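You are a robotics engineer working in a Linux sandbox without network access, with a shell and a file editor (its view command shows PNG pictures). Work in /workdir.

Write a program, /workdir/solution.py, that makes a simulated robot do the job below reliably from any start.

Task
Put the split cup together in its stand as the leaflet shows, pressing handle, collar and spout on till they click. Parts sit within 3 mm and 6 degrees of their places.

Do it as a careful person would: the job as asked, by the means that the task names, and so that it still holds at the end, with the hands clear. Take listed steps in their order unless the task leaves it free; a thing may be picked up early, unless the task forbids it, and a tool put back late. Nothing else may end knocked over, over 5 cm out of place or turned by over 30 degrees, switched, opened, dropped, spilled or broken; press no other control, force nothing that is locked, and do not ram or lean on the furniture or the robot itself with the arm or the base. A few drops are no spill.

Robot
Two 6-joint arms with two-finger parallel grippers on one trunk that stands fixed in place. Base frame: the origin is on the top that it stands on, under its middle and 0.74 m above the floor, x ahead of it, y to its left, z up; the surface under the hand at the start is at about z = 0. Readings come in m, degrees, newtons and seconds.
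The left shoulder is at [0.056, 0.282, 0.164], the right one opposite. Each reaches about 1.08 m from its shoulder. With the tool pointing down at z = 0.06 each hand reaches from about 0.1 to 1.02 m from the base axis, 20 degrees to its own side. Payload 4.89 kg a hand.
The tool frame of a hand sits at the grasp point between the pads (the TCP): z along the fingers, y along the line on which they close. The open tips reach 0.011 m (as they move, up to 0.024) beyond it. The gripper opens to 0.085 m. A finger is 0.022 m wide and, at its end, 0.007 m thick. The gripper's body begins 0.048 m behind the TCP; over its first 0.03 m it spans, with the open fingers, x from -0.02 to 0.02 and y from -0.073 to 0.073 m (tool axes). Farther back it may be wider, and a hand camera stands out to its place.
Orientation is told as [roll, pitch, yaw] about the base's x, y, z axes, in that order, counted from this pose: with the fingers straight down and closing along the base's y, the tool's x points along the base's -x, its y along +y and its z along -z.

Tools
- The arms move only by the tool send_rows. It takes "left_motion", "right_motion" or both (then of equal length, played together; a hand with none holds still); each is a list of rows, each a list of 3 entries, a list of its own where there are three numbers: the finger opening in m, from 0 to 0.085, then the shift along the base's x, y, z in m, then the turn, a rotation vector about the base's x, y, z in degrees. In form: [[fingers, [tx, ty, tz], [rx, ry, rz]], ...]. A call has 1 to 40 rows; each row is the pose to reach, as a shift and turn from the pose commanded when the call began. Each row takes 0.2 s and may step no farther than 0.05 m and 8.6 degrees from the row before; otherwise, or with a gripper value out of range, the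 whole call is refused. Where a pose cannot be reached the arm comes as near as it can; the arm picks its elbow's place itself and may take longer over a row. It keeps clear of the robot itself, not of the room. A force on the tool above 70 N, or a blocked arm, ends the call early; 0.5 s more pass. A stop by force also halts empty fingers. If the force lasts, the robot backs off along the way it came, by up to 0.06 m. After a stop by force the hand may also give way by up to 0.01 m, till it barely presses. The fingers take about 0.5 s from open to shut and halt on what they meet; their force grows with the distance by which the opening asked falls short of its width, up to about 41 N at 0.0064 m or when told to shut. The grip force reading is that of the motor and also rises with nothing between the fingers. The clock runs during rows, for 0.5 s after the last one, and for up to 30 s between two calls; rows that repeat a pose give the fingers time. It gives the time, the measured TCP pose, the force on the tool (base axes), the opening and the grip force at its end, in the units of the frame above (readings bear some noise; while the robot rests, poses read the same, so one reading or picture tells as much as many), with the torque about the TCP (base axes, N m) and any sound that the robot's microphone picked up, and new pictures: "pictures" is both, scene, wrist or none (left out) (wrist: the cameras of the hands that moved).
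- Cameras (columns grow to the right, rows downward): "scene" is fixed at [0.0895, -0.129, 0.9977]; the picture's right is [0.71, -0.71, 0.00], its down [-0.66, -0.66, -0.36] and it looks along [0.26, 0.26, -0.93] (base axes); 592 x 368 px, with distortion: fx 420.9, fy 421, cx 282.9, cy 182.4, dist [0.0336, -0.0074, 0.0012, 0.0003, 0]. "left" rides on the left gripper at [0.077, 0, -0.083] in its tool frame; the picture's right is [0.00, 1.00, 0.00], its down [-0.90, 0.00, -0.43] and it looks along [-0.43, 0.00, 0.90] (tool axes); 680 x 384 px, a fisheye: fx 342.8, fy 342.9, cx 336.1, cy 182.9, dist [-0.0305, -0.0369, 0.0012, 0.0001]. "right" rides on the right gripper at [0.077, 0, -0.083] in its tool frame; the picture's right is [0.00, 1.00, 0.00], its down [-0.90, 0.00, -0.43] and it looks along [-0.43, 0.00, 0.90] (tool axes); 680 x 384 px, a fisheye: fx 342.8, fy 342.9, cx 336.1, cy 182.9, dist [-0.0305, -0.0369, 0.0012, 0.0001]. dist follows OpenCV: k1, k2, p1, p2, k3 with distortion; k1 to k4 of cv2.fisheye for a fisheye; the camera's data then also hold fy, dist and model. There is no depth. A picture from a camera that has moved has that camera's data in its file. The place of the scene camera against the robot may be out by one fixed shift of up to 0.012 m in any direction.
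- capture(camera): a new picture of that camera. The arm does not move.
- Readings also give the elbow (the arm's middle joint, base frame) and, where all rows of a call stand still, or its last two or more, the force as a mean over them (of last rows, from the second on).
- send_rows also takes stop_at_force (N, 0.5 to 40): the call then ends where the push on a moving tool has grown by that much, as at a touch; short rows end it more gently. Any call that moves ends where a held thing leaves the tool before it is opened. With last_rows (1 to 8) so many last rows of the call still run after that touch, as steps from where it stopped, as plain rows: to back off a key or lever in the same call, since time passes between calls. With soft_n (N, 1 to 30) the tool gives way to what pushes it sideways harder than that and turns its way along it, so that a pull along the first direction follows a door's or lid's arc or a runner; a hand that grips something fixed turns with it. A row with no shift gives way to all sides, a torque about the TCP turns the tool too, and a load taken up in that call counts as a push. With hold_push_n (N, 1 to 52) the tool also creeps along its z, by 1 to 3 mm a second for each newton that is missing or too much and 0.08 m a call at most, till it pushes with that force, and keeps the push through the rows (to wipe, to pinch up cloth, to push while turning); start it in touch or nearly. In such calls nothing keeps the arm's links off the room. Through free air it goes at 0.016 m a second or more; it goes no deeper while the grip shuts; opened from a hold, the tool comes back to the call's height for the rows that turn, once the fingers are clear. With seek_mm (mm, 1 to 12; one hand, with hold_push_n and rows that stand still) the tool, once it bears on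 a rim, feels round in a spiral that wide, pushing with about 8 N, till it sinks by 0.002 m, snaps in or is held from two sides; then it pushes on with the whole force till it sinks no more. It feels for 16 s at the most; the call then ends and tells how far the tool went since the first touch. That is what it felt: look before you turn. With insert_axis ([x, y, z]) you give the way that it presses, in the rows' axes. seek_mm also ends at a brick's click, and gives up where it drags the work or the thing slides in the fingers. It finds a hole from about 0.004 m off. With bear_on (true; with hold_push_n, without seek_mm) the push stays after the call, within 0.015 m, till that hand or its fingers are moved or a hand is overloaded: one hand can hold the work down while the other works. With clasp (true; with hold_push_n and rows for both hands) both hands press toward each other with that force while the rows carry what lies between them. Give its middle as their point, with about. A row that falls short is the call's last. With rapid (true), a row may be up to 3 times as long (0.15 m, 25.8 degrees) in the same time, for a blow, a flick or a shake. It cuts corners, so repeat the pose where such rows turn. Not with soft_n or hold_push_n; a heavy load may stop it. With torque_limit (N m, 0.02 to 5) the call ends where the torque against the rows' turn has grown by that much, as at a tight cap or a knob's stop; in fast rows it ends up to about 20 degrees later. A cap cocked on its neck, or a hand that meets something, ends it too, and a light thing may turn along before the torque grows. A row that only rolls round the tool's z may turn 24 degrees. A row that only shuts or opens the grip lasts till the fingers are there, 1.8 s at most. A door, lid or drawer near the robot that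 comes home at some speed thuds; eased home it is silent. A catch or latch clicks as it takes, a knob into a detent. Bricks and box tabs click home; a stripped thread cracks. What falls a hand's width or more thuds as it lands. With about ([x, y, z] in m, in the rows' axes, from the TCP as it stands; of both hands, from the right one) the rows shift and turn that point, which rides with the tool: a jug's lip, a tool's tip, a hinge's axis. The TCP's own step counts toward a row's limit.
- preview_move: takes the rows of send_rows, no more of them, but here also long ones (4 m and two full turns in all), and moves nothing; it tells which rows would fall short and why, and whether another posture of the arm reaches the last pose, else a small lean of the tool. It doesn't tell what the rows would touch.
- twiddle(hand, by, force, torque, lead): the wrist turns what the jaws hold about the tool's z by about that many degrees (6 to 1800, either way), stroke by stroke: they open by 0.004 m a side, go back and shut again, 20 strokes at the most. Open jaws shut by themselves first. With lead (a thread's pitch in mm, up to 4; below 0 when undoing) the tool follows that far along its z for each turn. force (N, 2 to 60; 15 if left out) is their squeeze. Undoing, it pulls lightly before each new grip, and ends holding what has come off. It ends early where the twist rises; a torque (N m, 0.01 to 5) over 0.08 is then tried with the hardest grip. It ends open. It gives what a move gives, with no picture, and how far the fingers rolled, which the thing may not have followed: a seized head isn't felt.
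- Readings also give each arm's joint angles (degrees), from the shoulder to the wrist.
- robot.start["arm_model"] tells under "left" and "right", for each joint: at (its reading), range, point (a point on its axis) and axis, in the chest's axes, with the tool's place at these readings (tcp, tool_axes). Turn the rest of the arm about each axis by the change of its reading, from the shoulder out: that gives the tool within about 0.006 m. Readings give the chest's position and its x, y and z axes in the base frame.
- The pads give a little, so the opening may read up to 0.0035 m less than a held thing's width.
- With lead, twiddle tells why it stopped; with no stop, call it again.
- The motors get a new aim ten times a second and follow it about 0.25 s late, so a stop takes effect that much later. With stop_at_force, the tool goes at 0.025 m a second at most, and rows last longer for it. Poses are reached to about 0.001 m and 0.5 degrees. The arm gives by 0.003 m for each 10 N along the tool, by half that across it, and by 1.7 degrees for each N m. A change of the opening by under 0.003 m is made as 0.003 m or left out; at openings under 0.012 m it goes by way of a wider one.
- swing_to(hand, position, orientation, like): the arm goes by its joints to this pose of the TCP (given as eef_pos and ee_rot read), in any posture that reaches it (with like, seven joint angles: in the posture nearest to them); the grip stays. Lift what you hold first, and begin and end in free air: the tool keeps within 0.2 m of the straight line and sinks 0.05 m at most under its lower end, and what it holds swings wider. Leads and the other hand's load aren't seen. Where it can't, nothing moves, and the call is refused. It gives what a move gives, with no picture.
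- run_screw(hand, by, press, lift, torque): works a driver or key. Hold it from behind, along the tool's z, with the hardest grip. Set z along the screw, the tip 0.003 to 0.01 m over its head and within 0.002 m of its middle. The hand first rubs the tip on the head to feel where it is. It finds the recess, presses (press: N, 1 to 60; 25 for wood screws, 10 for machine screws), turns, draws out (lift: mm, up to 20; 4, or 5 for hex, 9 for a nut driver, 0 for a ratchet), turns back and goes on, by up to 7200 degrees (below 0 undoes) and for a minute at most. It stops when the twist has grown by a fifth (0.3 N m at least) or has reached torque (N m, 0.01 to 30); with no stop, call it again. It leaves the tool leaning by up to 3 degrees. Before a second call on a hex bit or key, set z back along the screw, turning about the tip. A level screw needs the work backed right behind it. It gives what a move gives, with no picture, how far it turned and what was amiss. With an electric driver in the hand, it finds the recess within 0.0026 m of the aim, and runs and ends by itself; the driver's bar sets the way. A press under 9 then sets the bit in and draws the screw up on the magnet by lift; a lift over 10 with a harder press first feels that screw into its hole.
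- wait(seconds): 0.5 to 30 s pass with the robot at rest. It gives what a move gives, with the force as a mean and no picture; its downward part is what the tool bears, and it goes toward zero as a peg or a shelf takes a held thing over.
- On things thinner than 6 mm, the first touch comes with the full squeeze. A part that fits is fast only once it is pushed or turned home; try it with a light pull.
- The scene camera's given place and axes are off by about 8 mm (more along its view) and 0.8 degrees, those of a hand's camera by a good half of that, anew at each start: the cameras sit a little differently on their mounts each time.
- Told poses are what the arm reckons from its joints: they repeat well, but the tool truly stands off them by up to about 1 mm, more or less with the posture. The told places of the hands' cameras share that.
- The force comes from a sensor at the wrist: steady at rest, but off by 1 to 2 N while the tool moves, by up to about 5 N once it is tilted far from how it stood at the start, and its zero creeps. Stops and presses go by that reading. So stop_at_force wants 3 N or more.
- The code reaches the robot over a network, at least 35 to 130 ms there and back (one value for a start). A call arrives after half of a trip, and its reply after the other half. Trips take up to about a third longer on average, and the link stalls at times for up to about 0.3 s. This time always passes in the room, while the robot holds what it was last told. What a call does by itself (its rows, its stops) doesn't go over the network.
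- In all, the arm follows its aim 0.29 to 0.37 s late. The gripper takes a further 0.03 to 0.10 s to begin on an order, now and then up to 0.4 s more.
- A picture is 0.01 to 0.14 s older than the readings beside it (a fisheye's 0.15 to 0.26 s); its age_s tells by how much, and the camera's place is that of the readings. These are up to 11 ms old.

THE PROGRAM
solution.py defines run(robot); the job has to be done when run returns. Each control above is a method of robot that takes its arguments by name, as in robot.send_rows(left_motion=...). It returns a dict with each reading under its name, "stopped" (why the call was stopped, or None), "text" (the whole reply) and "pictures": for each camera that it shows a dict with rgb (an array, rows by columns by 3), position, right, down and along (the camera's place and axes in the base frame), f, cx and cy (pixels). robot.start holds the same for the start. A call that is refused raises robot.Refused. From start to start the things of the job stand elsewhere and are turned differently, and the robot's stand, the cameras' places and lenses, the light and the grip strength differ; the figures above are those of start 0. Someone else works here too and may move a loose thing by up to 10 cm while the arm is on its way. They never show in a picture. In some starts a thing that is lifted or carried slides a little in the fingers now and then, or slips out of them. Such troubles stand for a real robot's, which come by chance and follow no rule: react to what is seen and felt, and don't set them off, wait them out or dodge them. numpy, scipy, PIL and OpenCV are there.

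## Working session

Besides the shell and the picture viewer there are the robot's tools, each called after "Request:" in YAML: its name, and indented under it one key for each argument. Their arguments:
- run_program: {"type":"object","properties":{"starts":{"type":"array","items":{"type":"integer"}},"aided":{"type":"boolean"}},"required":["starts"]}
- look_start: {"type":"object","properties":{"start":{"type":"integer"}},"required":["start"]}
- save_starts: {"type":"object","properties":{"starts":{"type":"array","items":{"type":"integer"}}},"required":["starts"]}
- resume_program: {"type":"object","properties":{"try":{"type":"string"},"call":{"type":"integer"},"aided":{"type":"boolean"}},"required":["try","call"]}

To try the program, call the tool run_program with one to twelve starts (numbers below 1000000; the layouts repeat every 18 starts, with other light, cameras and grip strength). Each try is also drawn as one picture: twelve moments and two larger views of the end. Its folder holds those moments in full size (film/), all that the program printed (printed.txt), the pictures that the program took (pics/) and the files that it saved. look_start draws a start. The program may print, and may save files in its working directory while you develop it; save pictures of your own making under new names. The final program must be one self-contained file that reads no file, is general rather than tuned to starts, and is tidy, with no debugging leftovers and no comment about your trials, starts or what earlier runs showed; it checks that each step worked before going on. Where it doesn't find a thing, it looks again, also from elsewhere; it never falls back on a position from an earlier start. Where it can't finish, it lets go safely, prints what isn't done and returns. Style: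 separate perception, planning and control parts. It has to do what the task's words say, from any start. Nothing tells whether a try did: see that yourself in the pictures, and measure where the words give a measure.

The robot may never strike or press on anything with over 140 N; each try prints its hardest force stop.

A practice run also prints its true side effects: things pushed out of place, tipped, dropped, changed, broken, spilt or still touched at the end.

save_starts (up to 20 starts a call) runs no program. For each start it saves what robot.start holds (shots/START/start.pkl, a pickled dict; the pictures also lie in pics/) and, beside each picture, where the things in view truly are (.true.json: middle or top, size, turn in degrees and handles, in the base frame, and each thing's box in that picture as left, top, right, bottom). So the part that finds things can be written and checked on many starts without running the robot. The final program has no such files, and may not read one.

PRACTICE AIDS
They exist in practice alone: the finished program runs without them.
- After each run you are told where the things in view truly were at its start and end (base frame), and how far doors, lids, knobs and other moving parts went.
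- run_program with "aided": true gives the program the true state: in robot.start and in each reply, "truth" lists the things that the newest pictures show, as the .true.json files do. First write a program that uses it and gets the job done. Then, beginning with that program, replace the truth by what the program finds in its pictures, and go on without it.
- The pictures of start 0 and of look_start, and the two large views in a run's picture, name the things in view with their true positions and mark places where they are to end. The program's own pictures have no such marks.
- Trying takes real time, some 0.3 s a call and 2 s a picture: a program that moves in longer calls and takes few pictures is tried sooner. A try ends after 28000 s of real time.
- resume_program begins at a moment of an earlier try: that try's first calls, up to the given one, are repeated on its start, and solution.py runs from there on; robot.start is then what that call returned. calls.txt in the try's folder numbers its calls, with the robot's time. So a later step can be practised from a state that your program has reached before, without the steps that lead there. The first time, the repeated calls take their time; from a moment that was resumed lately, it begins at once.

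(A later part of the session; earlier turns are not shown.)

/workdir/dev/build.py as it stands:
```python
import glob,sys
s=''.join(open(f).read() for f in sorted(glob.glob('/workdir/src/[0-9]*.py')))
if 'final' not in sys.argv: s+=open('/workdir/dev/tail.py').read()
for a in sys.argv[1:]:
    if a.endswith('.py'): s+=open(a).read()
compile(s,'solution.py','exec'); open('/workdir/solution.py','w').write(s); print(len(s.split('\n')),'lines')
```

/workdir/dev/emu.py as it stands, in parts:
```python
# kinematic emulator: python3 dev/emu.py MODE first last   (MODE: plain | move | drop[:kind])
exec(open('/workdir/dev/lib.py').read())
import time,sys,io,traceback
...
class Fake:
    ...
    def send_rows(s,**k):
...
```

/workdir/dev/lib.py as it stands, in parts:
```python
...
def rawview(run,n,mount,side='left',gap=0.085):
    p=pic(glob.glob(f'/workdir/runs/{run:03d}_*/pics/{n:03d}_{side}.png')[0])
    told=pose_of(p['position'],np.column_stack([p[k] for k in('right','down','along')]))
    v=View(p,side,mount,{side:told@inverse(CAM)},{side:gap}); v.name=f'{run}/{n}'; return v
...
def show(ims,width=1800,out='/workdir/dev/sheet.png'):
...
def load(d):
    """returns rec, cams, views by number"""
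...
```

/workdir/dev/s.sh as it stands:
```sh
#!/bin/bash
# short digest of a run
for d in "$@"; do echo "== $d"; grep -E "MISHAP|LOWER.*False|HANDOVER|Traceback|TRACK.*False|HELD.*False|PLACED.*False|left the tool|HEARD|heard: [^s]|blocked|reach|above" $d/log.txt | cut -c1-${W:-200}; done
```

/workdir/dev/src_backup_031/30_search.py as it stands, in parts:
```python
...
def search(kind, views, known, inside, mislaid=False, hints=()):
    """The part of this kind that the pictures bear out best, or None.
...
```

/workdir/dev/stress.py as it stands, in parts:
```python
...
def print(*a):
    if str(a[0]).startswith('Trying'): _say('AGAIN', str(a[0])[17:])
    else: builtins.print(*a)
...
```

```bash
cd /workdir && for s in 139 141 159; do echo == $s; grep -A11 -m1 "^TRACK.*handle" runs/035_start$s/log.txt | cut -c1-190; done; dev/s.sh runs/035_start139; echo; for d in runs/035_*; do echo $d; python3 - "$d" <<'EOF'
import re,sys,numpy as np
for l in open(sys.argv[1]+'/log.txt'):
    m=re.search(r"F \[(.*?)\]",l)
    if m and 'hold_push' not in l and np.linalg.norm(eval(m.group(1)))>8.5: print('   ',l.strip()[:170])
EOF
done
```

```text
== 139
TRACK v50 True handle [170.6 443.0 18.3] rpy [ 89.4  -0.  -26.1] sup 0.90 ev 357 
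  #197 t=390.4 l n=7 g=24 d=[ -7.2 -15.5 -15.5] r=0  -> [231.9 467.7  56.8] F [0.5, 1.0, -0.6] gap 23.5/0.0 
  #198 t=393.1 l n=10 g=24 d=[ -8.7 -18.  -19.6] r=0 {'stop_at_force': 8} -> [223.4 450.   37.3] F [0.1, 0.7, 0.2] gap 23.5/0.1 
  #199 t=394.6 l n=3 g=0 d=[0. 0. 0.] r=0  -> [223.4 450.   37.3] F [-0.2, 0.4, 0.1] gap 14.8/46.6 
  #200 t=396.3 l n=5 g=0 d=[0. 0. 3.] r=0 {'stop_at_force': 8} -> [223.7 449.8  39.4] F [-0.2, 0.5, -0.6] gap 14.8/46.7 
  #201 t=400.0 l n=15 g=0 d=[43.3 25.   0. ] r=0 {'stop_at_force': 8} -> [266.2 474.5  39.8] F [-0.2, 0.3, -0.5] gap 14.8/46.9 
  #202 t=403.5 l n=14 g=0 d=[ 0.  0. 45.] r=0 {'stop_at_force': 35} -> [266.5 474.7  84.8] F [0.1, 1.3, -1.1] gap 14.8/46.9 
HANDOVER
  #203 t=408.1 r n=18 g=12 d=[ 153.  -342.1   90.3] r=91  -> [ 419.4 -284.6  269.7] F [-0.1, -0.3, -0.1] gap 11.9/0.1 
  #204 t=416.6 l n=39 g=0 d=[ 114.8 -427.   166.5] r=55  -> [381.4  47.1 251.3] F [-0.8, -0.9, 1.4] gap 14.8/46.3 
  #205 t=421.8 r n=22 g=27 d=[-27.8 180.3 -11.7] r=119  -> [ 392.  -104.7  258.3] F [1.9, 1.0, 0.0] gap 26.7/0.0 
  #206 t=424.1 r n=8 g=27 d=[16.9 27.6 16.2] r=33  -> [408.6 -77.1 274.3] F [2.0, 1.4, -1.1] gap 26.7/0.1 
== 141
TRACK v50 True handle [146.3 384.1 18.0] rpy [90.5  0.2 -4.5] sup 0.81 ev 276 
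  #197 t=396.8 l n=7 g=24 d=[ -1.   15.4 -17.5] r=1  -> [188.3 344.   56.1] F [1.8, 2.1, 1.3] gap 24.0/0.0 
  #198 t=399.4 l n=10 g=24 d=[  1.4  20.1 -19.5] r=0 {'stop_at_force': 8} -> [189.2 364.6  37.2] F [2.8, 1.2, 0.0] gap 24.0/0.1 
  #199 t=400.9 l n=3 g=0 d=[0. 0. 0.] r=0  -> [189.2 364.6  37.3] F [2.8, 1.2, 0.3] gap 14.8/37.1 
  #200 t=402.7 l n=5 g=0 d=[0.  0.  3.4] r=0 {'stop_at_force': 8} -> [189.2 364.5  40.1] F [2.8, 2.2, 0.0] gap 14.8/36.6 
  #201 t=406.3 l n=15 g=0 d=[ 48.3 -12.9   0. ] r=0 {'stop_at_force': 8} -> [237.1 352.   40.3] F [2.1, 1.4, 1.1] gap 14.8/36.8 
  #202 t=409.8 l n=14 g=0 d=[ 0.  0. 45.] r=0 {'stop_at_force': 35} -> [237.5 351.9  84.8] F [2.6, 1.4, 0.7] gap 14.8/37.0 
SEAT [294.1 3.9 59.1] rpy [  0.    0.  -89.4] lean 45
  #203 t=416.2 l n=27 g=0 d=[  76.2 -392.1   29. ] r=117  -> [313.5 -40.6 114.3] F [-0.1, 0.8, -0.5] gap 14.8/37.0 
WATCH 0.1s 7 [array([ -0.44, -45.48, 140.29, 100.42,  62.25, -78.77])]
  #204 t=420.4 r n=17 g=12 d=[-150.1  110.   -44.3] r=84  -> [ 269.9 -174.4  225.3] F [0.0, 0.4, 0.9] gap 12.0/0.0 
  #205 t=422.1 r n=3 g=85 d=[0. 0. 0.] r=0  -> [ 269.9 -174.4  225.3] F [0.1, 0.4, 0.8] gap 85.2/0.0 
== 159
TRACK v50 True handle [145.8 382.6 17.2] rpy [90.4  0.2 -3.9] sup 0.79 ev 269 
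  #198 t=412.6 l n=7 g=24 d=[  0.4  13.8 -17.8] r=1  -> [187.9 343.4  55.3] F [-2.3, -0.8, 0.1] gap 23.1/0.0 
  #199 t=415.4 l n=10 g=24 d=[  1.3  19.9 -19.5] r=0 {'stop_at_force': 8} -> [189.  363.4  36.7] F [-2.0, -0.2, 0.1] gap 23.1/0.0 
  #200 t=416.9 l n=3 g=0 d=[0. 0. 0.] r=0  -> [189.  363.4  36.7] F [-2.4, -0.7, -0.2] gap 14.8/44.9 
  #201 t=418.7 l n=5 g=0 d=[0.  0.  4.2] r=0 {'stop_at_force': 8} -> [188.8 363.2  40.6] F [-1.4, -0.3, -0.7] gap 14.8/44.7 
  #202 t=422.5 l n=15 g=0 d=[ 48.3 -12.9   0. ] r=0 {'stop_at_force': 8} -> [237.2 350.3  39.8] F [-2.4, 0.2, -0.4] gap 14.8/44.8 
  #203 t=426.0 l n=14 g=0 d=[ 0.  0. 45.] r=0 {'stop_at_force': 35} -> [237.5 350.5  84.8] F [-1.7, -0.7, -0.5] gap 14.8/44.7 
SEAT [293.8 4.2 59.0] rpy [ -0.1  -0.  -89.1] lean 45
  #204 t=432.4 l n=27 g=0 d=[  76.3 -390.3   29. ] r=117  -> [313.9 -40.3 114.5] F [-0.9, 0.3, 1.0] gap 14.8/44.7 
WATCH 0.1s 8 [array([ 67.59,  -7.39, 128.85, 132.8 , 115.89,  65.18])]
  #205 t=438.0 r n=21 g=12 d=[-225.8  264.5  -83. ] r=28  -> [193.8 -20.7 187.6] F [-0.1, -0.2, 0.1] gap 12.0/0.1 
  #206 t=440.0 r n=3 g=85 d=[0. 0. 0.] r=0  -> [193.9 -20.7 187.1] F [0.5, 0.0, 0.1] gap 85.2/0.1 
== runs/035_start139
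MISHAP there is no clear way for the right arm
MISHAP there is no clear way for the right arm
MISHAP there is no clear way for the right arm
MISHAP there is no clear way for the right arm
HANDOVER
  #283 t=585.0 l n=10 g=72 d=[ 0.   0.1 50. ] r=0  -> [294.   60.3 140.3] F [-0.5, 0.3, -0.2] gap 69.6/0.0 stopped in row 4 (left hand): the held thing left the tool
  #294 t=603.0 l n=14 g=0 d=[ 0.  0. 45.] r=0 {'stop_at_force': 35} -> [413.2 359.2 159.5] F [-0.6, 0.8, 0.2] gap 0.0/37.7 stopped in row 10 (left hand): the held thing left the tool
MISHAP the part slipped out of the fingers
LOWER spout False height 26.3

runs/035_start139
runs/035_start141
runs/035_start159
```

```bash
cd /workdir && python3 dev/build.py final && cp solution.py dev/solution_036.py && python3 -m pyflakes solution.py 2>&1 | head -5; grep -nE "open\(|pickle|truth|_say|import " solution.py
```

```text
2242 lines
python3.13: No module named pyflakes
7:import contextlib
8:import functools
9:import itertools
10:from collections import Counter, defaultdict
11:from dataclasses import dataclass, replace
13:import cv2
14:import numpy as np
15:from scipy.linalg import block_diag
16:from scipy.spatial import ConvexHull
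17:from scipy.spatial.distance import cdist
18:from scipy.spatial.transform import Rotation
```

Request:
run_program:
  starts: [144,145,146,147,148,149,174,175,176,177,178,179]

```text
start 144: the program ran to its end; ended at 687 s after 342 calls; force stops 0; side effects: none; picture: runs/036_start144/film.png
truly, at the start (base frame, m): split cup middle [0.215, 0.282, 0.049], turned -74.0 degrees; long divider middle [0.284, -0.14, 0.047], turned -90.0 degrees; medium divider middle [0.374, -0.14, 0.047], turned -90.0 degrees; medium divider middle [0.464, -0.14, 0.047], turned -90.0 degrees; short divider middle [0.329, -0.27, 0.047], turned -90.0 degrees; short divider middle [0.419, -0.27, 0.047], turned -90.0 degrees; dust lid middle [0.483, 0.06, 0.026], turned -90.0 degrees; cup handle middle [0.229, 0.434, 0.018], turned 81.0 degrees; cup collar middle [0.372, 0.228, 0.017], turned 16.0 degrees; cup spout middle [0.448, 0.37, 0.076], turned -90.0 degrees; split cup leaflet middle [0.65, 0.077, 0.133], turned -90.0 degrees; split cup board middle [0.373, 0.06, 0.033], turned -90.0 degrees; cup stand middle [0.343, 0.06, 0.026], turned -90.0 degrees
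truly, at the end (base frame, m): split cup middle [0.343, 0.059, 0.063], turned -90.0 degrees; dust lid middle [0.343, 0.059, 0.12], turned -91.0 degrees; cup handle middle [0.343, -0.018, 0.065], turned -91.0 degrees; cup collar middle [0.343, 0.059, 0.103], turned 16.0 degrees; cup spout middle [0.343, 0.125, 0.094], turned -90.0 degrees; cup stand middle [0.343, 0.059, 0.026], turned -90.0 degrees; split cup board middle [0.373, 0.06, 0.033], turned -90.0 degrees; split cup leaflet middle [0.65, 0.077, 0.133], turned -90.0 degrees
The cup is put together.

start 145: the program ran to its end; ended at 689 s after 337 calls; force stops 0; side effects: none; picture: runs/036_start145/film.png
truly, at the start (base frame, m): split cup middle [0.223, 0.222, 0.049], turned -158.0 degrees; long divider middle [0.284, -0.14, 0.047], turned -90.0 degrees; medium divider middle [0.374, -0.14, 0.047], turned -90.0 degrees; medium divider middle [0.464, -0.14, 0.047], turned -90.0 degrees; short divider middle [0.329, -0.27, 0.047], turned -90.0 degrees; short divider middle [0.419, -0.27, 0.047], turned -90.0 degrees; dust lid middle [0.483, 0.06, 0.026], turned -90.0 degrees; cup handle middle [0.22, 0.344, 0.018], turned -79.0 degrees; cup collar middle [0.405, 0.262, 0.017], turned -29.0 degrees; cup spout middle [0.448, 0.37, 0.076], turned -90.0 degrees; split cup leaflet middle [0.652, 0.06, 0.133], turned -90.0 degrees; split cup board middle [0.373, 0.06, 0.033], turned -90.0 degrees; cup stand middle [0.343, 0.06, 0.026], turned -90.0 degrees
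truly, at the end (base frame, m): split cup middle [0.343, 0.06, 0.063], turned -90.0 degrees; dust lid middle [0.343, 0.06, 0.12], turned -89.0 degrees; cup handle middle [0.343, -0.017, 0.065], turned -91.0 degrees; cup collar middle [0.343, 0.06, 0.103], turned -29.0 degrees; cup spout middle [0.343, 0.126, 0.094], turned -90.0 degrees; cup stand middle [0.343, 0.06, 0.026], turned -90.0 degrees; split cup board middle [0.373, 0.06, 0.033], turned -90.0 degrees; split cup leaflet middle [0.652, 0.06, 0.133], turned -90.0 degrees
The cup is put together.

start 146: the program ran to its end; ended at 690 s after 341 calls; force stops 0; side effects: none; picture: runs/036_start146/film.png
truly, at the start (base frame, m): split cup middle [0.177, 0.181, 0.046], turned -38.0 degrees; long divider middle [0.285, -0.19, 0.047], turned -90.0 degrees; medium divider middle [0.375, -0.19, 0.047], turned -90.0 degrees; medium divider middle [0.465, -0.19, 0.047], turned -90.0 degrees; short divider middle [0.33, -0.32, 0.047], turned -90.0 degrees; short divider middle [0.42, -0.32, 0.047], turned -90.0 degrees; dust lid middle [0.483, 0.01, 0.026], turned -90.0 degrees; cup handle middle [0.234, 0.351, 0.018], turned 23.0 degrees; cup collar middle [0.406, 0.157, 0.017], turned -86.0 degrees; cup spout middle [0.448, 0.32, 0.076], turned -90.0 degrees; split cup leaflet middle [0.651, -0.002, 0.133], turned -90.0 degrees; split cup board middle [0.373, 0.01, 0.033], turned -90.0 degrees; cup stand middle [0.343, 0.01, 0.026], turned -90.0 degrees
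truly, at the end (base frame, m): split cup middle [0.343, 0.01, 0.063], turned -90.0 degrees; dust lid middle [0.344, 0.009, 0.12], turned -90.0 degrees; cup handle middle [0.343, -0.067, 0.065], turned -91.0 degrees; cup collar middle [0.343, 0.01, 0.103], turned -83.0 degrees; cup spout middle [0.344, 0.076, 0.094], turned -91.0 degrees; cup stand middle [0.343, 0.01, 0.026], turned -90.0 degrees; split cup board middle [0.373, 0.01, 0.033], turned -90.0 degrees; split cup leaflet middle [0.651, -0.002, 0.133], turned -90.0 degrees
The cup is put together.

start 147: the program ran to its end; ended at 640 s after 323 calls; force stops 0; side effects: none; picture: runs/036_start147/film.png
truly, at the start (base frame, m): split cup middle [0.183, 0.215, 0.046], turned 29.0 degrees; long divider middle [0.284, -0.19, 0.047], turned -90.0 degrees; medium divider middle [0.374, -0.19, 0.047], turned -90.0 degrees; medium divider middle [0.464, -0.19, 0.047], turned -90.0 degrees; short divider middle [0.329, -0.32, 0.047], turned -90.0 degrees; short divider middle [0.419, -0.32, 0.047], turned -90.0 degrees; dust lid middle [0.483, 0.01, 0.026], turned -90.0 degrees; cup handle middle [0.306, 0.395, 0.018], turned 77.0 degrees; cup collar middle [0.427, 0.214, 0.017], turned 50.0 degrees; cup spout middle [0.448, 0.32, 0.076], turned -90.0 degrees; split cup leaflet middle [0.652, 0.042, 0.133], turned -90.0 degrees; split cup board middle [0.373, 0.01, 0.033], turned -90.0 degrees; cup stand middle [0.343, 0.01, 0.026], turned -90.0 degrees
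truly, at the end (base frame, m): split cup middle [0.343, 0.009, 0.063], turned -90.0 degrees; dust lid middle [0.343, 0.009, 0.12], turned -89.0 degrees; cup handle middle [0.344, -0.067, 0.065], turned -90.0 degrees; cup collar middle [0.343, 0.009, 0.103], turned 51.0 degrees; cup spout middle [0.343, 0.075, 0.094], turned -90.0 degrees; split cup leaflet middle [0.652, 0.042, 0.133], turned -90.0 degrees; cup stand middle [0.343, 0.01, 0.026], turned -90.0 degrees; split cup board middle [0.373, 0.01, 0.033], turned -90.0 degrees
The cup is put together.

start 148: the program ran to its end; ended at 722 s after 354 calls; force stops 0; side effects: none; picture: runs/036_start148/film.png
truly, at the start (base frame, m): split cup middle [0.199, 0.219, 0.049], turned 171.0 degrees; long divider middle [0.234, -0.14, 0.047], turned -90.0 degrees; medium divider middle [0.324, -0.14, 0.047], turned -90.0 degrees; medium divider middle [0.414, -0.14, 0.047], turned -90.0 degrees; short divider middle [0.279, -0.27, 0.047], turned -90.0 degrees; short divider middle [0.369, -0.27, 0.047], turned -90.0 degrees; dust lid middle [0.433, 0.06, 0.026], turned -90.0 degrees; cup handle middle [0.225, 0.311, 0.018], turned 3.0 degrees; cup collar middle [0.414, 0.266, 0.017], turned -9.0 degrees; cup spout middle [0.398, 0.37, 0.076], turned -90.0 degrees; split cup leaflet middle [0.6, 0.072, 0.133], turned -90.0 degrees; split cup board middle [0.323, 0.06, 0.033], turned -90.0 degrees; cup stand middle [0.293, 0.06, 0.026], turned -90.0 degrees
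truly, at the end (base frame, m): split cup middle [0.293, 0.059, 0.063], turned -90.0 degrees; dust lid middle [0.293, 0.059, 0.12], turned -91.0 degrees; cup handle middle [0.293, -0.017, 0.065], turned -90.0 degrees; cup collar middle [0.293, 0.059, 0.103], turned -7.0 degrees; cup spout middle [0.293, 0.125, 0.094], turned -91.0 degrees; split cup leaflet middle [0.6, 0.072, 0.133], turned -90.0 degrees; cup stand middle [0.293, 0.06, 0.026], turned -90.0 degrees; split cup board middle [0.323, 0.06, 0.033], turned -90.0 degrees
Trying again, as the part slipped out of the fingers.
The cup is put together.

start 149: the program ran to its end; ended at 687 s after 328 calls; force stops 0; side effects: none; picture: runs/036_start149/film.png
truly, at the start (base frame, m): split cup middle [0.221, 0.234, 0.049], turned -39.0 degrees; long divider middle [0.234, -0.14, 0.047], turned -90.0 degrees; medium divider middle [0.324, -0.14, 0.047], turned -90.0 degrees; medium divider middle [0.414, -0.14, 0.047], turned -90.0 degrees; short divider middle [0.279, -0.27, 0.047], turned -90.0 degrees; short divider middle [0.369, -0.27, 0.047], turned -90.0 degrees; dust lid middle [0.433, 0.06, 0.026], turned -90.0 degrees; cup handle middle [0.209, 0.348, 0.018], turned 12.0 degrees; cup collar middle [0.41, 0.222, 0.017], turned 36.0 degrees; cup spout middle [0.398, 0.37, 0.076], turned -90.0 degrees; split cup leaflet middle [0.598, 0.06, 0.133], turned -90.0 degrees; split cup board middle [0.323, 0.06, 0.033], turned -90.0 degrees; cup stand middle [0.293, 0.06, 0.026], turned -90.0 degrees
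truly, at the end (base frame, m): split cup middle [0.294, 0.06, 0.063], turned -91.0 degrees; dust lid middle [0.294, 0.059, 0.12], turned -91.0 degrees; cup handle middle [0.293, -0.017, 0.065], turned -92.0 degrees; cup collar middle [0.294, 0.06, 0.103], turned 33.0 degrees; cup spout middle [0.294, 0.126, 0.094], turned -88.0 degrees; split cup leaflet middle [0.598, 0.06, 0.133], turned -90.0 degrees; cup stand middle [0.293, 0.06, 0.026], turned -90.0 degrees; split cup board middle [0.323, 0.06, 0.033], turned -90.0 degrees
The cup is put together.

start 174: the program ran to its end; ended at 720 s after 343 calls; force stops 0; side effects: none; picture: runs/036_start174/film.png
truly, at the start (base frame, m): split cup middle [0.246, 0.289, 0.049], turned -36.0 degrees; long divider middle [0.284, -0.19, 0.047], turned -90.0 degrees; medium divider middle [0.374, -0.19, 0.047], turned -90.0 degrees; medium divider middle [0.464, -0.19, 0.047], turned -90.0 degrees; short divider middle [0.329, -0.32, 0.047], turned -90.0 degrees; short divider middle [0.419, -0.32, 0.047], turned -90.0 degrees; dust lid middle [0.487, -0.077, 0.025], turned -7.0 degrees; cup handle middle [0.212, 0.117, 0.018], turned -42.0 degrees; cup collar middle [0.425, 0.206, 0.017], turned -163.0 degrees; cup spout middle [0.448, 0.32, 0.076], turned -90.0 degrees; split cup leaflet middle [0.648, 0.01, 0.133], turned -90.0 degrees; split cup board middle [0.373, 0.01, 0.033], turned -90.0 degrees; cup stand middle [0.343, 0.01, 0.026], turned -90.0 degrees
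truly, at the end (base frame, m): split cup middle [0.343, 0.009, 0.063], turned -90.0 degrees; dust lid middle [0.343, 0.009, 0.12], turned -8.0 degrees; cup handle middle [0.343, -0.067, 0.065], turned -90.0 degrees; cup collar middle [0.343, 0.009, 0.103], turned -162.0 degrees; cup spout middle [0.344, 0.075, 0.094], turned -91.0 degrees; cup stand middle [0.343, 0.01, 0.026], turned -90.0 degrees; split cup board middle [0.373, 0.01, 0.033], turned -90.0 degrees; split cup leaflet middle [0.648, 0.01, 0.133], turned -90.0 degrees
Trying again, as the short divider is not seen where it was.
The cup is put together.

start 175: the program ran to its end; ended at 742 s after 350 calls; force stops 0; side effects: none; picture: runs/036_start175/film.png
truly, at the start (base frame, m): split cup middle [0.134, 0.21, 0.046], turned 101.0 degrees; long divider middle [0.234, -0.14, 0.047], turned -90.0 degrees; medium divider middle [0.324, -0.14, 0.047], turned -90.0 degrees; medium divider middle [0.414, -0.14, 0.047], turned -90.0 degrees; short divider middle [0.279, -0.27, 0.047], turned -90.0 degrees; short divider middle [0.369, -0.27, 0.047], turned -90.0 degrees; dust lid middle [0.433, 0.06, 0.026], turned -90.0 degrees; cup handle middle [0.188, 0.429, 0.018], turned -26.0 degrees; cup collar middle [0.328, 0.226, 0.017], turned 132.0 degrees; cup spout middle [0.398, 0.37, 0.076], turned -90.0 degrees; split cup leaflet middle [0.598, 0.06, 0.133], turned -90.0 degrees; split cup board middle [0.323, 0.06, 0.033], turned -90.0 degrees; cup stand middle [0.293, 0.06, 0.026], turned -90.0 degrees
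truly, at the end (base frame, m): split cup middle [0.292, 0.06, 0.063], turned -90.0 degrees; dust lid middle [0.292, 0.06, 0.12], turned -89.0 degrees; cup handle middle [0.292, -0.017, 0.065], turned -90.0 degrees; cup collar middle [0.292, 0.06, 0.103], turned 136.0 degrees; cup spout middle [0.293, 0.126, 0.094], turned -89.0 degrees; split cup leaflet middle [0.598, 0.06, 0.133], turned -90.0 degrees; cup stand middle [0.292, 0.06, 0.026], turned -90.0 degrees; split cup board middle [0.323, 0.06, 0.033], turned -90.0 degrees
The cup is put together.

start 176: the program ran to its end; ended at 668 s after 328 calls; force stops 0; side effects: none; picture: runs/036_start176/film.png
truly, at the start (base frame, m): split cup middle [0.185, 0.159, 0.047], turned -94.0 degrees; long divider middle [0.284, -0.19, 0.047], turned -90.0 degrees; medium divider middle [0.374, -0.19, 0.047], turned -90.0 degrees; medium divider middle [0.464, -0.19, 0.047], turned -90.0 degrees; short divider middle [0.329, -0.32, 0.047], turned -90.0 degrees; short divider middle [0.419, -0.32, 0.047], turned -90.0 degrees; dust lid middle [0.483, 0.01, 0.026], turned -90.0 degrees; cup handle middle [0.224, 0.395, 0.018], turned 69.0 degrees; cup collar middle [0.468, 0.177, 0.017], turned -95.0 degrees; cup spout middle [0.448, 0.32, 0.076], turned -90.0 degrees; split cup leaflet middle [0.648, 0.01, 0.133], turned -90.0 degrees; split cup board middle [0.373, 0.01, 0.033], turned -90.0 degrees; cup stand middle [0.343, 0.01, 0.026], turned -90.0 degrees
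truly, at the end (base frame, m): split cup middle [0.344, 0.009, 0.063], turned -90.0 degrees; dust lid middle [0.344, 0.01, 0.12], turned -90.0 degrees; cup handle middle [0.344, -0.067, 0.065], turned -90.0 degrees; cup collar middle [0.344, 0.009, 0.103], turned -95.0 degrees; cup spout middle [0.344, 0.075, 0.094], turned -91.0 degrees; cup stand middle [0.344, 0.01, 0.026], turned -90.0 degrees; split cup board middle [0.373, 0.01, 0.033], turned -90.0 degrees; split cup leaflet middle [0.648, 0.01, 0.133], turned -90.0 degrees
The cup is put together.

start 177: the program ran to its end; ended at 935 s after 387 calls; force stops 0; side effects: none; picture: runs/036_start177/film.png
truly, at the start (base frame, m): split cup middle [0.208, 0.261, 0.049], turned 10.0 degrees; long divider middle [0.234, -0.14, 0.047], turned -90.0 degrees; medium divider middle [0.324, -0.14, 0.047], turned -90.0 degrees; medium divider middle [0.414, -0.14, 0.047], turned -90.0 degrees; short divider middle [0.279, -0.27, 0.047], turned -90.0 degrees; short divider middle [0.369, -0.27, 0.047], turned -90.0 degrees; dust lid middle [0.433, 0.06, 0.026], turned -90.0 degrees; cup handle middle [0.167, 0.376, 0.018], turned -4.0 degrees; cup collar middle [0.413, 0.271, 0.017], turned -154.0 degrees; cup spout middle [0.398, 0.37, 0.076], turned -90.0 degrees; split cup leaflet middle [0.598, 0.06, 0.133], turned -90.0 degrees; split cup board middle [0.323, 0.06, 0.033], turned -90.0 degrees; cup stand middle [0.293, 0.06, 0.026], turned -90.0 degrees
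truly, at the end (base frame, m): split cup middle [0.294, 0.06, 0.063], turned -90.0 degrees; dust lid middle [0.294, 0.06, 0.12], turned -90.0 degrees; cup handle middle [0.293, -0.017, 0.065], turned -91.0 degrees; cup collar middle [0.294, 0.06, 0.103], turned -155.0 degrees; cup spout middle [0.294, 0.126, 0.094], turned -89.0 degrees; split cup leaflet middle [0.598, 0.06, 0.133], turned -90.0 degrees; cup stand middle [0.293, 0.06, 0.026], turned -90.0 degrees; split cup board middle [0.323, 0.06, 0.033], turned -90.0 degrees
Trying again, as the handle had to be dragged clear first.
Trying again, as the handle had to be dragged clear first.
Trying again, as the handle had to be dragged clear first.
The cup is put together.

start 178: the program ran to its end; ended at 766 s after 356 calls; force stops 0; side effects: none; picture: runs/036_start178/film.png
truly, at the start (base frame, m): split cup middle [0.192, 0.229, 0.049], turned -51.0 degrees; long divider middle [0.234, -0.14, 0.047], turned -90.0 degrees; medium divider middle [0.324, -0.14, 0.047], turned -90.0 degrees; medium divider middle [0.414, -0.14, 0.047], turned -90.0 degrees; short divider middle [0.279, -0.27, 0.047], turned -90.0 degrees; short divider middle [0.369, -0.27, 0.047], turned -90.0 degrees; dust lid middle [0.433, 0.06, 0.026], turned -90.0 degrees; cup handle middle [0.255, 0.376, 0.018], turned -22.0 degrees; cup collar middle [0.39, 0.236, 0.017], turned -48.0 degrees; cup spout middle [0.398, 0.37, 0.076], turned -90.0 degrees; split cup leaflet middle [0.6, 0.058, 0.133], turned -90.0 degrees
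truly, at the end (base frame, m): split cup middle [0.294, 0.06, 0.063], turned -90.0 degrees; dust lid middle [0.294, 0.06, 0.12], turned -89.0 degrees; cup handle middle [0.293, -0.016, 0.065], turned -91.0 degrees; cup collar middle [0.294, 0.06, 0.103], turned -51.0 degrees; cup spout middle [0.293, 0.126, 0.094], turned -88.0 degrees; split cup leaflet middle [0.6, 0.058, 0.133], turned -90.0 degrees; cup stand middle [0.293, 0.06, 0.026], turned -90.0 degrees; split cup board middle [0.323, 0.06, 0.033], turned -90.0 degrees
Trying again, as the fingers did not get hold of the handle.
Trying again, as the part slipped out of the fingers.
The cup is put together.

start 179: the program ran to its end; ended at 625 s after 307 calls; force stops 0; side effects: none; picture: runs/036_start179/film.png
truly, at the start (base frame, m): split cup middle [0.215, 0.181, 0.049], turned -141.0 degrees; long divider middle [0.285, -0.19, 0.047], turned -90.0 degrees; medium divider middle [0.375, -0.19, 0.047], turned -90.0 degrees; medium divider middle [0.465, -0.19, 0.047], turned -90.0 degrees; short divider middle [0.33, -0.32, 0.047], turned -90.0 degrees; short divider middle [0.42, -0.32, 0.047], turned -90.0 degrees; dust lid middle [0.483, 0.01, 0.026], turned -90.0 degrees; cup handle middle [0.288, 0.298, 0.018], turned 32.0 degrees; cup collar middle [0.456, 0.217, 0.017], turned 39.0 degrees; cup spout middle [0.448, 0.32, 0.076], turned -90.0 degrees; split cup leaflet middle [0.65, -0.054, 0.133], turned -90.0 degrees
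truly, at the end (base frame, m): split cup middle [0.343, 0.009, 0.063], turned -90.0 degrees; dust lid middle [0.343, 0.009, 0.12], turned -87.0 degrees; cup handle middle [0.344, -0.067, 0.065], turned -89.0 degrees; cup collar middle [0.343, 0.009, 0.103], turned 39.0 degrees; cup spout middle [0.343, 0.075, 0.094], turned -90.0 degrees; split cup leaflet middle [0.65, -0.054, 0.133], turned -90.0 degrees; cup stand middle [0.343, 0.01, 0.026], turned -90.0 degrees; split cup board middle [0.373, 0.01, 0.033], turned -90.0 degrees
The cup is put together.
```

```bash
cd /workdir && cat > dev/m.py <<'EOF'
exec(open('/workdir/dev/lib.py').read())
d='runs/036_start177'
F=sorted(glob.glob(d+'/pics/*.png'),key=lambda f:int(os.path.basename(f).split('_')[0]))
sel=[f for f in F if 215<int(os.path.basename(f).split('_')[0])<315]
ims=[]
for f in sel:
    c=json.load(open(f.replace('.png','.json')))
    print(os.path.basename(f),np.round(c['position'],3),np.round(c['along'],2))
    im=(255*(cv2.imread(f)/255.)**.7).astype(np.uint8); im=cv2.resize(im,None,fx=.55,fy=.55,interpolation=cv2.INTER_AREA); cv2.putText(im,os.path.basename(f),(3,16),0,.55,(255,255,0),2); ims.append(im)
show(ims[:24],1520)
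EOF
python3 dev/m.py; sed -n 190,262p runs/036_start177/calls.txt | awk '{printf "%s:%s:%s ", $1,$2,substr($4,1,4)}'
```

```text
220_left.png [0.085 0.216 0.307] [ 0.64 -0.49 -0.6 ]
221_right.png [ 0.269 -0.021  0.262] [-0.01  0.44 -0.9 ]
224_left.png [0.187 0.359 0.211] [ 0.   -0.01 -1.  ]
236_left.png [0.235 0.321 0.364] [-0.01 -0.01 -1.  ]
240_left.png [0.148 0.175 0.251] [ 0.29  0.49 -0.83]
243_left.png [0.379 0.243 0.252] [-0.49  0.28 -0.83]
248_left.png [0.186 0.36  0.211] [ 0.   -0.01 -1.  ]
262_left.png [0.233 0.323 0.364] [-0.01 -0.01 -1.  ]
265_left.png [0.147 0.176 0.252] [ 0.29  0.49 -0.83]
268_left.png [0.378 0.243 0.251] [-0.49  0.29 -0.83]
273_left.png [0.186 0.361 0.211] [ 0.01 -0.01 -1.  ]
287_left.png [0.234 0.324 0.364] [-0.01 -0.01 -1.  ]
290_left.png [0.149 0.176 0.251] [ 0.28  0.49 -0.83]
293_left.png [0.38  0.247 0.251] [-0.49  0.28 -0.83]
297_left.png [0.187 0.22  0.078] [ 0.02  0.94 -0.34]
308_left.png [ 0.318 -0.042  0.227] [-0.33  0.   -0.94]
309_right.png [ 0.088 -0.02   0.226] [ 0.81 -0.   -0.59]
313_left.png [ 0.319 -0.041  0.218] [-0.34 -0.   -0.94]
314_right.png [ 0.088 -0.02   0.226] [ 0.81 -0.   -0.59]
190:387.9:send 191:389.7:send 192:395.4:send 193:398.2:send 194:399.3:wait 195:403.5:send 196:407.9:send 197:410.5:send 198:412.4:send 199:413.5:wait 200:413.6:capt 201:417.4:send 202:418.5:wait 203:418.6:capt 204:423.1:send 205:424.1:wait 206:424.2:capt 207:459.1:send 208:463.7:send 209:464.8:wait 210:464.8:capt 211:468.0:send 212:469.7:send 213:475.4:send 214:478.2:send 215:479.3:wait 216:483.6:send 217:485.3:send 218:487.1:send 219:488.9:send 220:491.5:send 221:493.4:send 222:494.5:wait 223:494.6:capt 224:498.5:send 225:499.6:wait 226:499.6:capt 227:504.1:send 228:505.2:wait 229:505.3:capt 230:540.2:send 231:544.8:send 232:545.9:wait 233:546.0:capt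 234:549.1:send 235:550.9:send 236:556.6:send 237:559.4:send 238:560.5:wait 239:564.7:send 240:566.5:send 241:568.3:send 242:570.1:send 243:572.7:send 244:574.6:send 245:575.7:wait 246:575.8:capt 247:579.7:send 248:580.8:wait 249:580.9:capt 250:585.4:send 251:586.5:wait 252:586.6:capt 253:618.5:send 254:619.6:wait 255:619.7:capt 256:622.0:send 257:624.7:send 258:626.3:send 259:628.1:send 260:631.8:send 261:635.4:send 262:641.9:send 
```

View /workdir/dev/sheet.png

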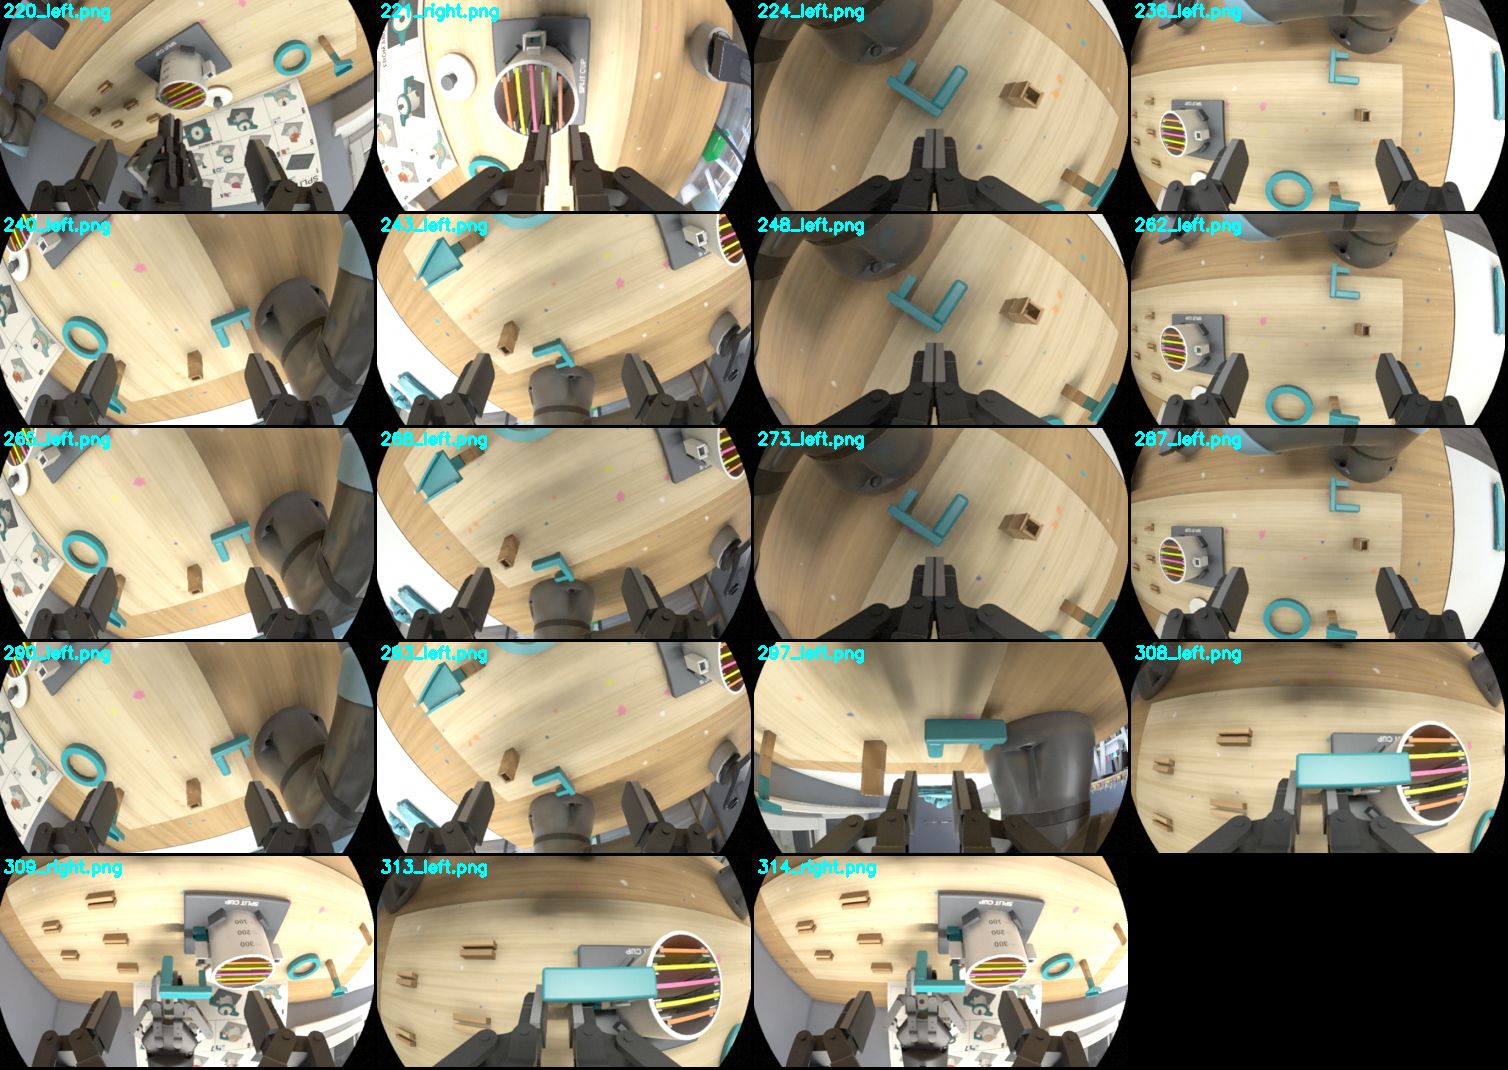

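```bash
cd /workdir && cat > solution.py <<'EOF'
import numpy as np
def run(robot):
    r = robot.start
    print(r['left_eef_pos'], r['left_ee_rot'], r['left_ft_force'], r['stopped'] if 'stopped' in r else '', r['left_joint angles'])
    robot.capture(camera='left')
    way = np.array([0.069, -0.053, 0]); way *= 0.012 / np.linalg.norm(way)
    for k in range(4):
        rows = [[0, (way * (i + 1) / 4).tolist(), [0, 0, 0]] for i in range(4)]
        r = robot.send_rows(left_motion=rows + rows[-1:] * 2, hold_push_n=5, insert_axis=[0, 0, -1], pictures='wrist')
        print(k, r['left_eef_pos'], r['left_ft_force'], r['left_ft_torque'], r['stopped'])
EOF
```

```text
(no output)
```

Request:
resume_program:
  try: "036_start177"
  call: 212

```text
start 177: the program ran to its end; ended at 478 s after 5 calls; force stops 0; side effects: split board is still touched; picture: runs/037_start177/film.png
truly, at the start (base frame, m): split cup middle [0.208, 0.261, 0.049], turned 10.0 degrees; long divider middle [0.234, -0.14, 0.047], turned -90.0 degrees; medium divider middle [0.324, -0.14, 0.047], turned -90.0 degrees; medium divider middle [0.414, -0.14, 0.047], turned -90.0 degrees; short divider middle [0.279, -0.27, 0.047], turned -90.0 degrees; short divider middle [0.369, -0.27, 0.047], turned -90.0 degrees; dust lid middle [0.433, 0.06, 0.026], turned -90.0 degrees; cup handle middle [0.167, 0.376, 0.018], turned -4.0 degrees; cup collar middle [0.413, 0.271, 0.017], turned -154.0 degrees; cup spout middle [0.398, 0.37, 0.076], turned -90.0 degrees; split cup leaflet middle [0.598, 0.06, 0.133], turned -90.0 degrees; split cup board middle [0.323, 0.06, 0.033], turned -90.0 degrees; cup stand middle [0.293, 0.06, 0.026], turned -90.0 degrees
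truly, at the end (base frame, m): split cup middle [0.293, 0.06, 0.063], turned -89.0 degrees; long divider middle [0.293, 0.061, 0.065], turned -89.0 degrees; medium divider middle [0.306, 0.06, 0.065], turned -89.0 degrees; medium divider middle [0.279, 0.061, 0.065], turned -89.0 degrees; short divider middle [0.319, 0.061, 0.065], turned -90.0 degrees; short divider middle [0.266, 0.061, 0.065], turned -89.0 degrees; dust lid middle [0.433, 0.06, 0.026], turned -90.0 degrees; cup handle middle [0.166, 0.378, 0.018], turned -4.0 degrees; cup collar middle [0.413, 0.271, 0.017], turned -154.0 degrees; cup spout middle [0.398, 0.37, 0.076], turned -90.0 degrees; cup stand middle [0.293, 0.06, 0.026], turned -90.0 degrees; split cup board middle [0.323, 0.06, 0.033], turned -90.0 degrees; split cup leaflet middle [0.598, 0.06, 0.133], turned -90.0 degrees
[0.1919, 0.3487, 0.0532] [0.0, 25.0, -60.1] [0.8, 0.2, 0.9] stopped in row 6 (left hand): the force on the tool changed by as much as was asked; the commanded pose now lies on the row's line, as far along as the tool got [7.6, -29.2, 0.0, 156.0, 111.0, 109.6, -49.7]
0 [0.2012, 0.3417, 0.0516] [0.0, 0.4, -0.4] [0.01, 0.08, 0.08] None
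1 [0.2109, 0.3348, 0.0432] [0.3, -0.1, 0.4] [0.02, 0.09, 0.07] None
2 [0.2205, 0.3268, 0.0355] [0.2, 0.4, 0.0] [-0.02, 0.09, 0.09] None
3 [0.2296, 0.3198, 0.0352] [-2.4, 1.6, 4.0] [0.05, 0.16, 0.08] None
```

```bash
cd /workdir && cp dev/solution_036.py solution.py && cat > dev/m.py <<'EOF'
exec(open('/workdir/dev/lib.py').read())
d=sorted(glob.glob('runs/03[7-9]_*'))[-1]
F=sorted(glob.glob(d+'/pics/*left.png'),key=lambda f:int(os.path.basename(f).split('_')[0]))[-5:]
ims=[]
for f in F:
    im=(255*(cv2.imread(f)/255.)**.6).astype(np.uint8)[80:330,190:490]; im=cv2.resize(im,None,fx=1.0,fy=1.0); cv2.putText(im,os.path.basename(f),(3,16),0,.55,(255,255,0),2); ims.append(im)
show(ims,1520)
EOF
python3 dev/m.py
```

```text
(no output)
```

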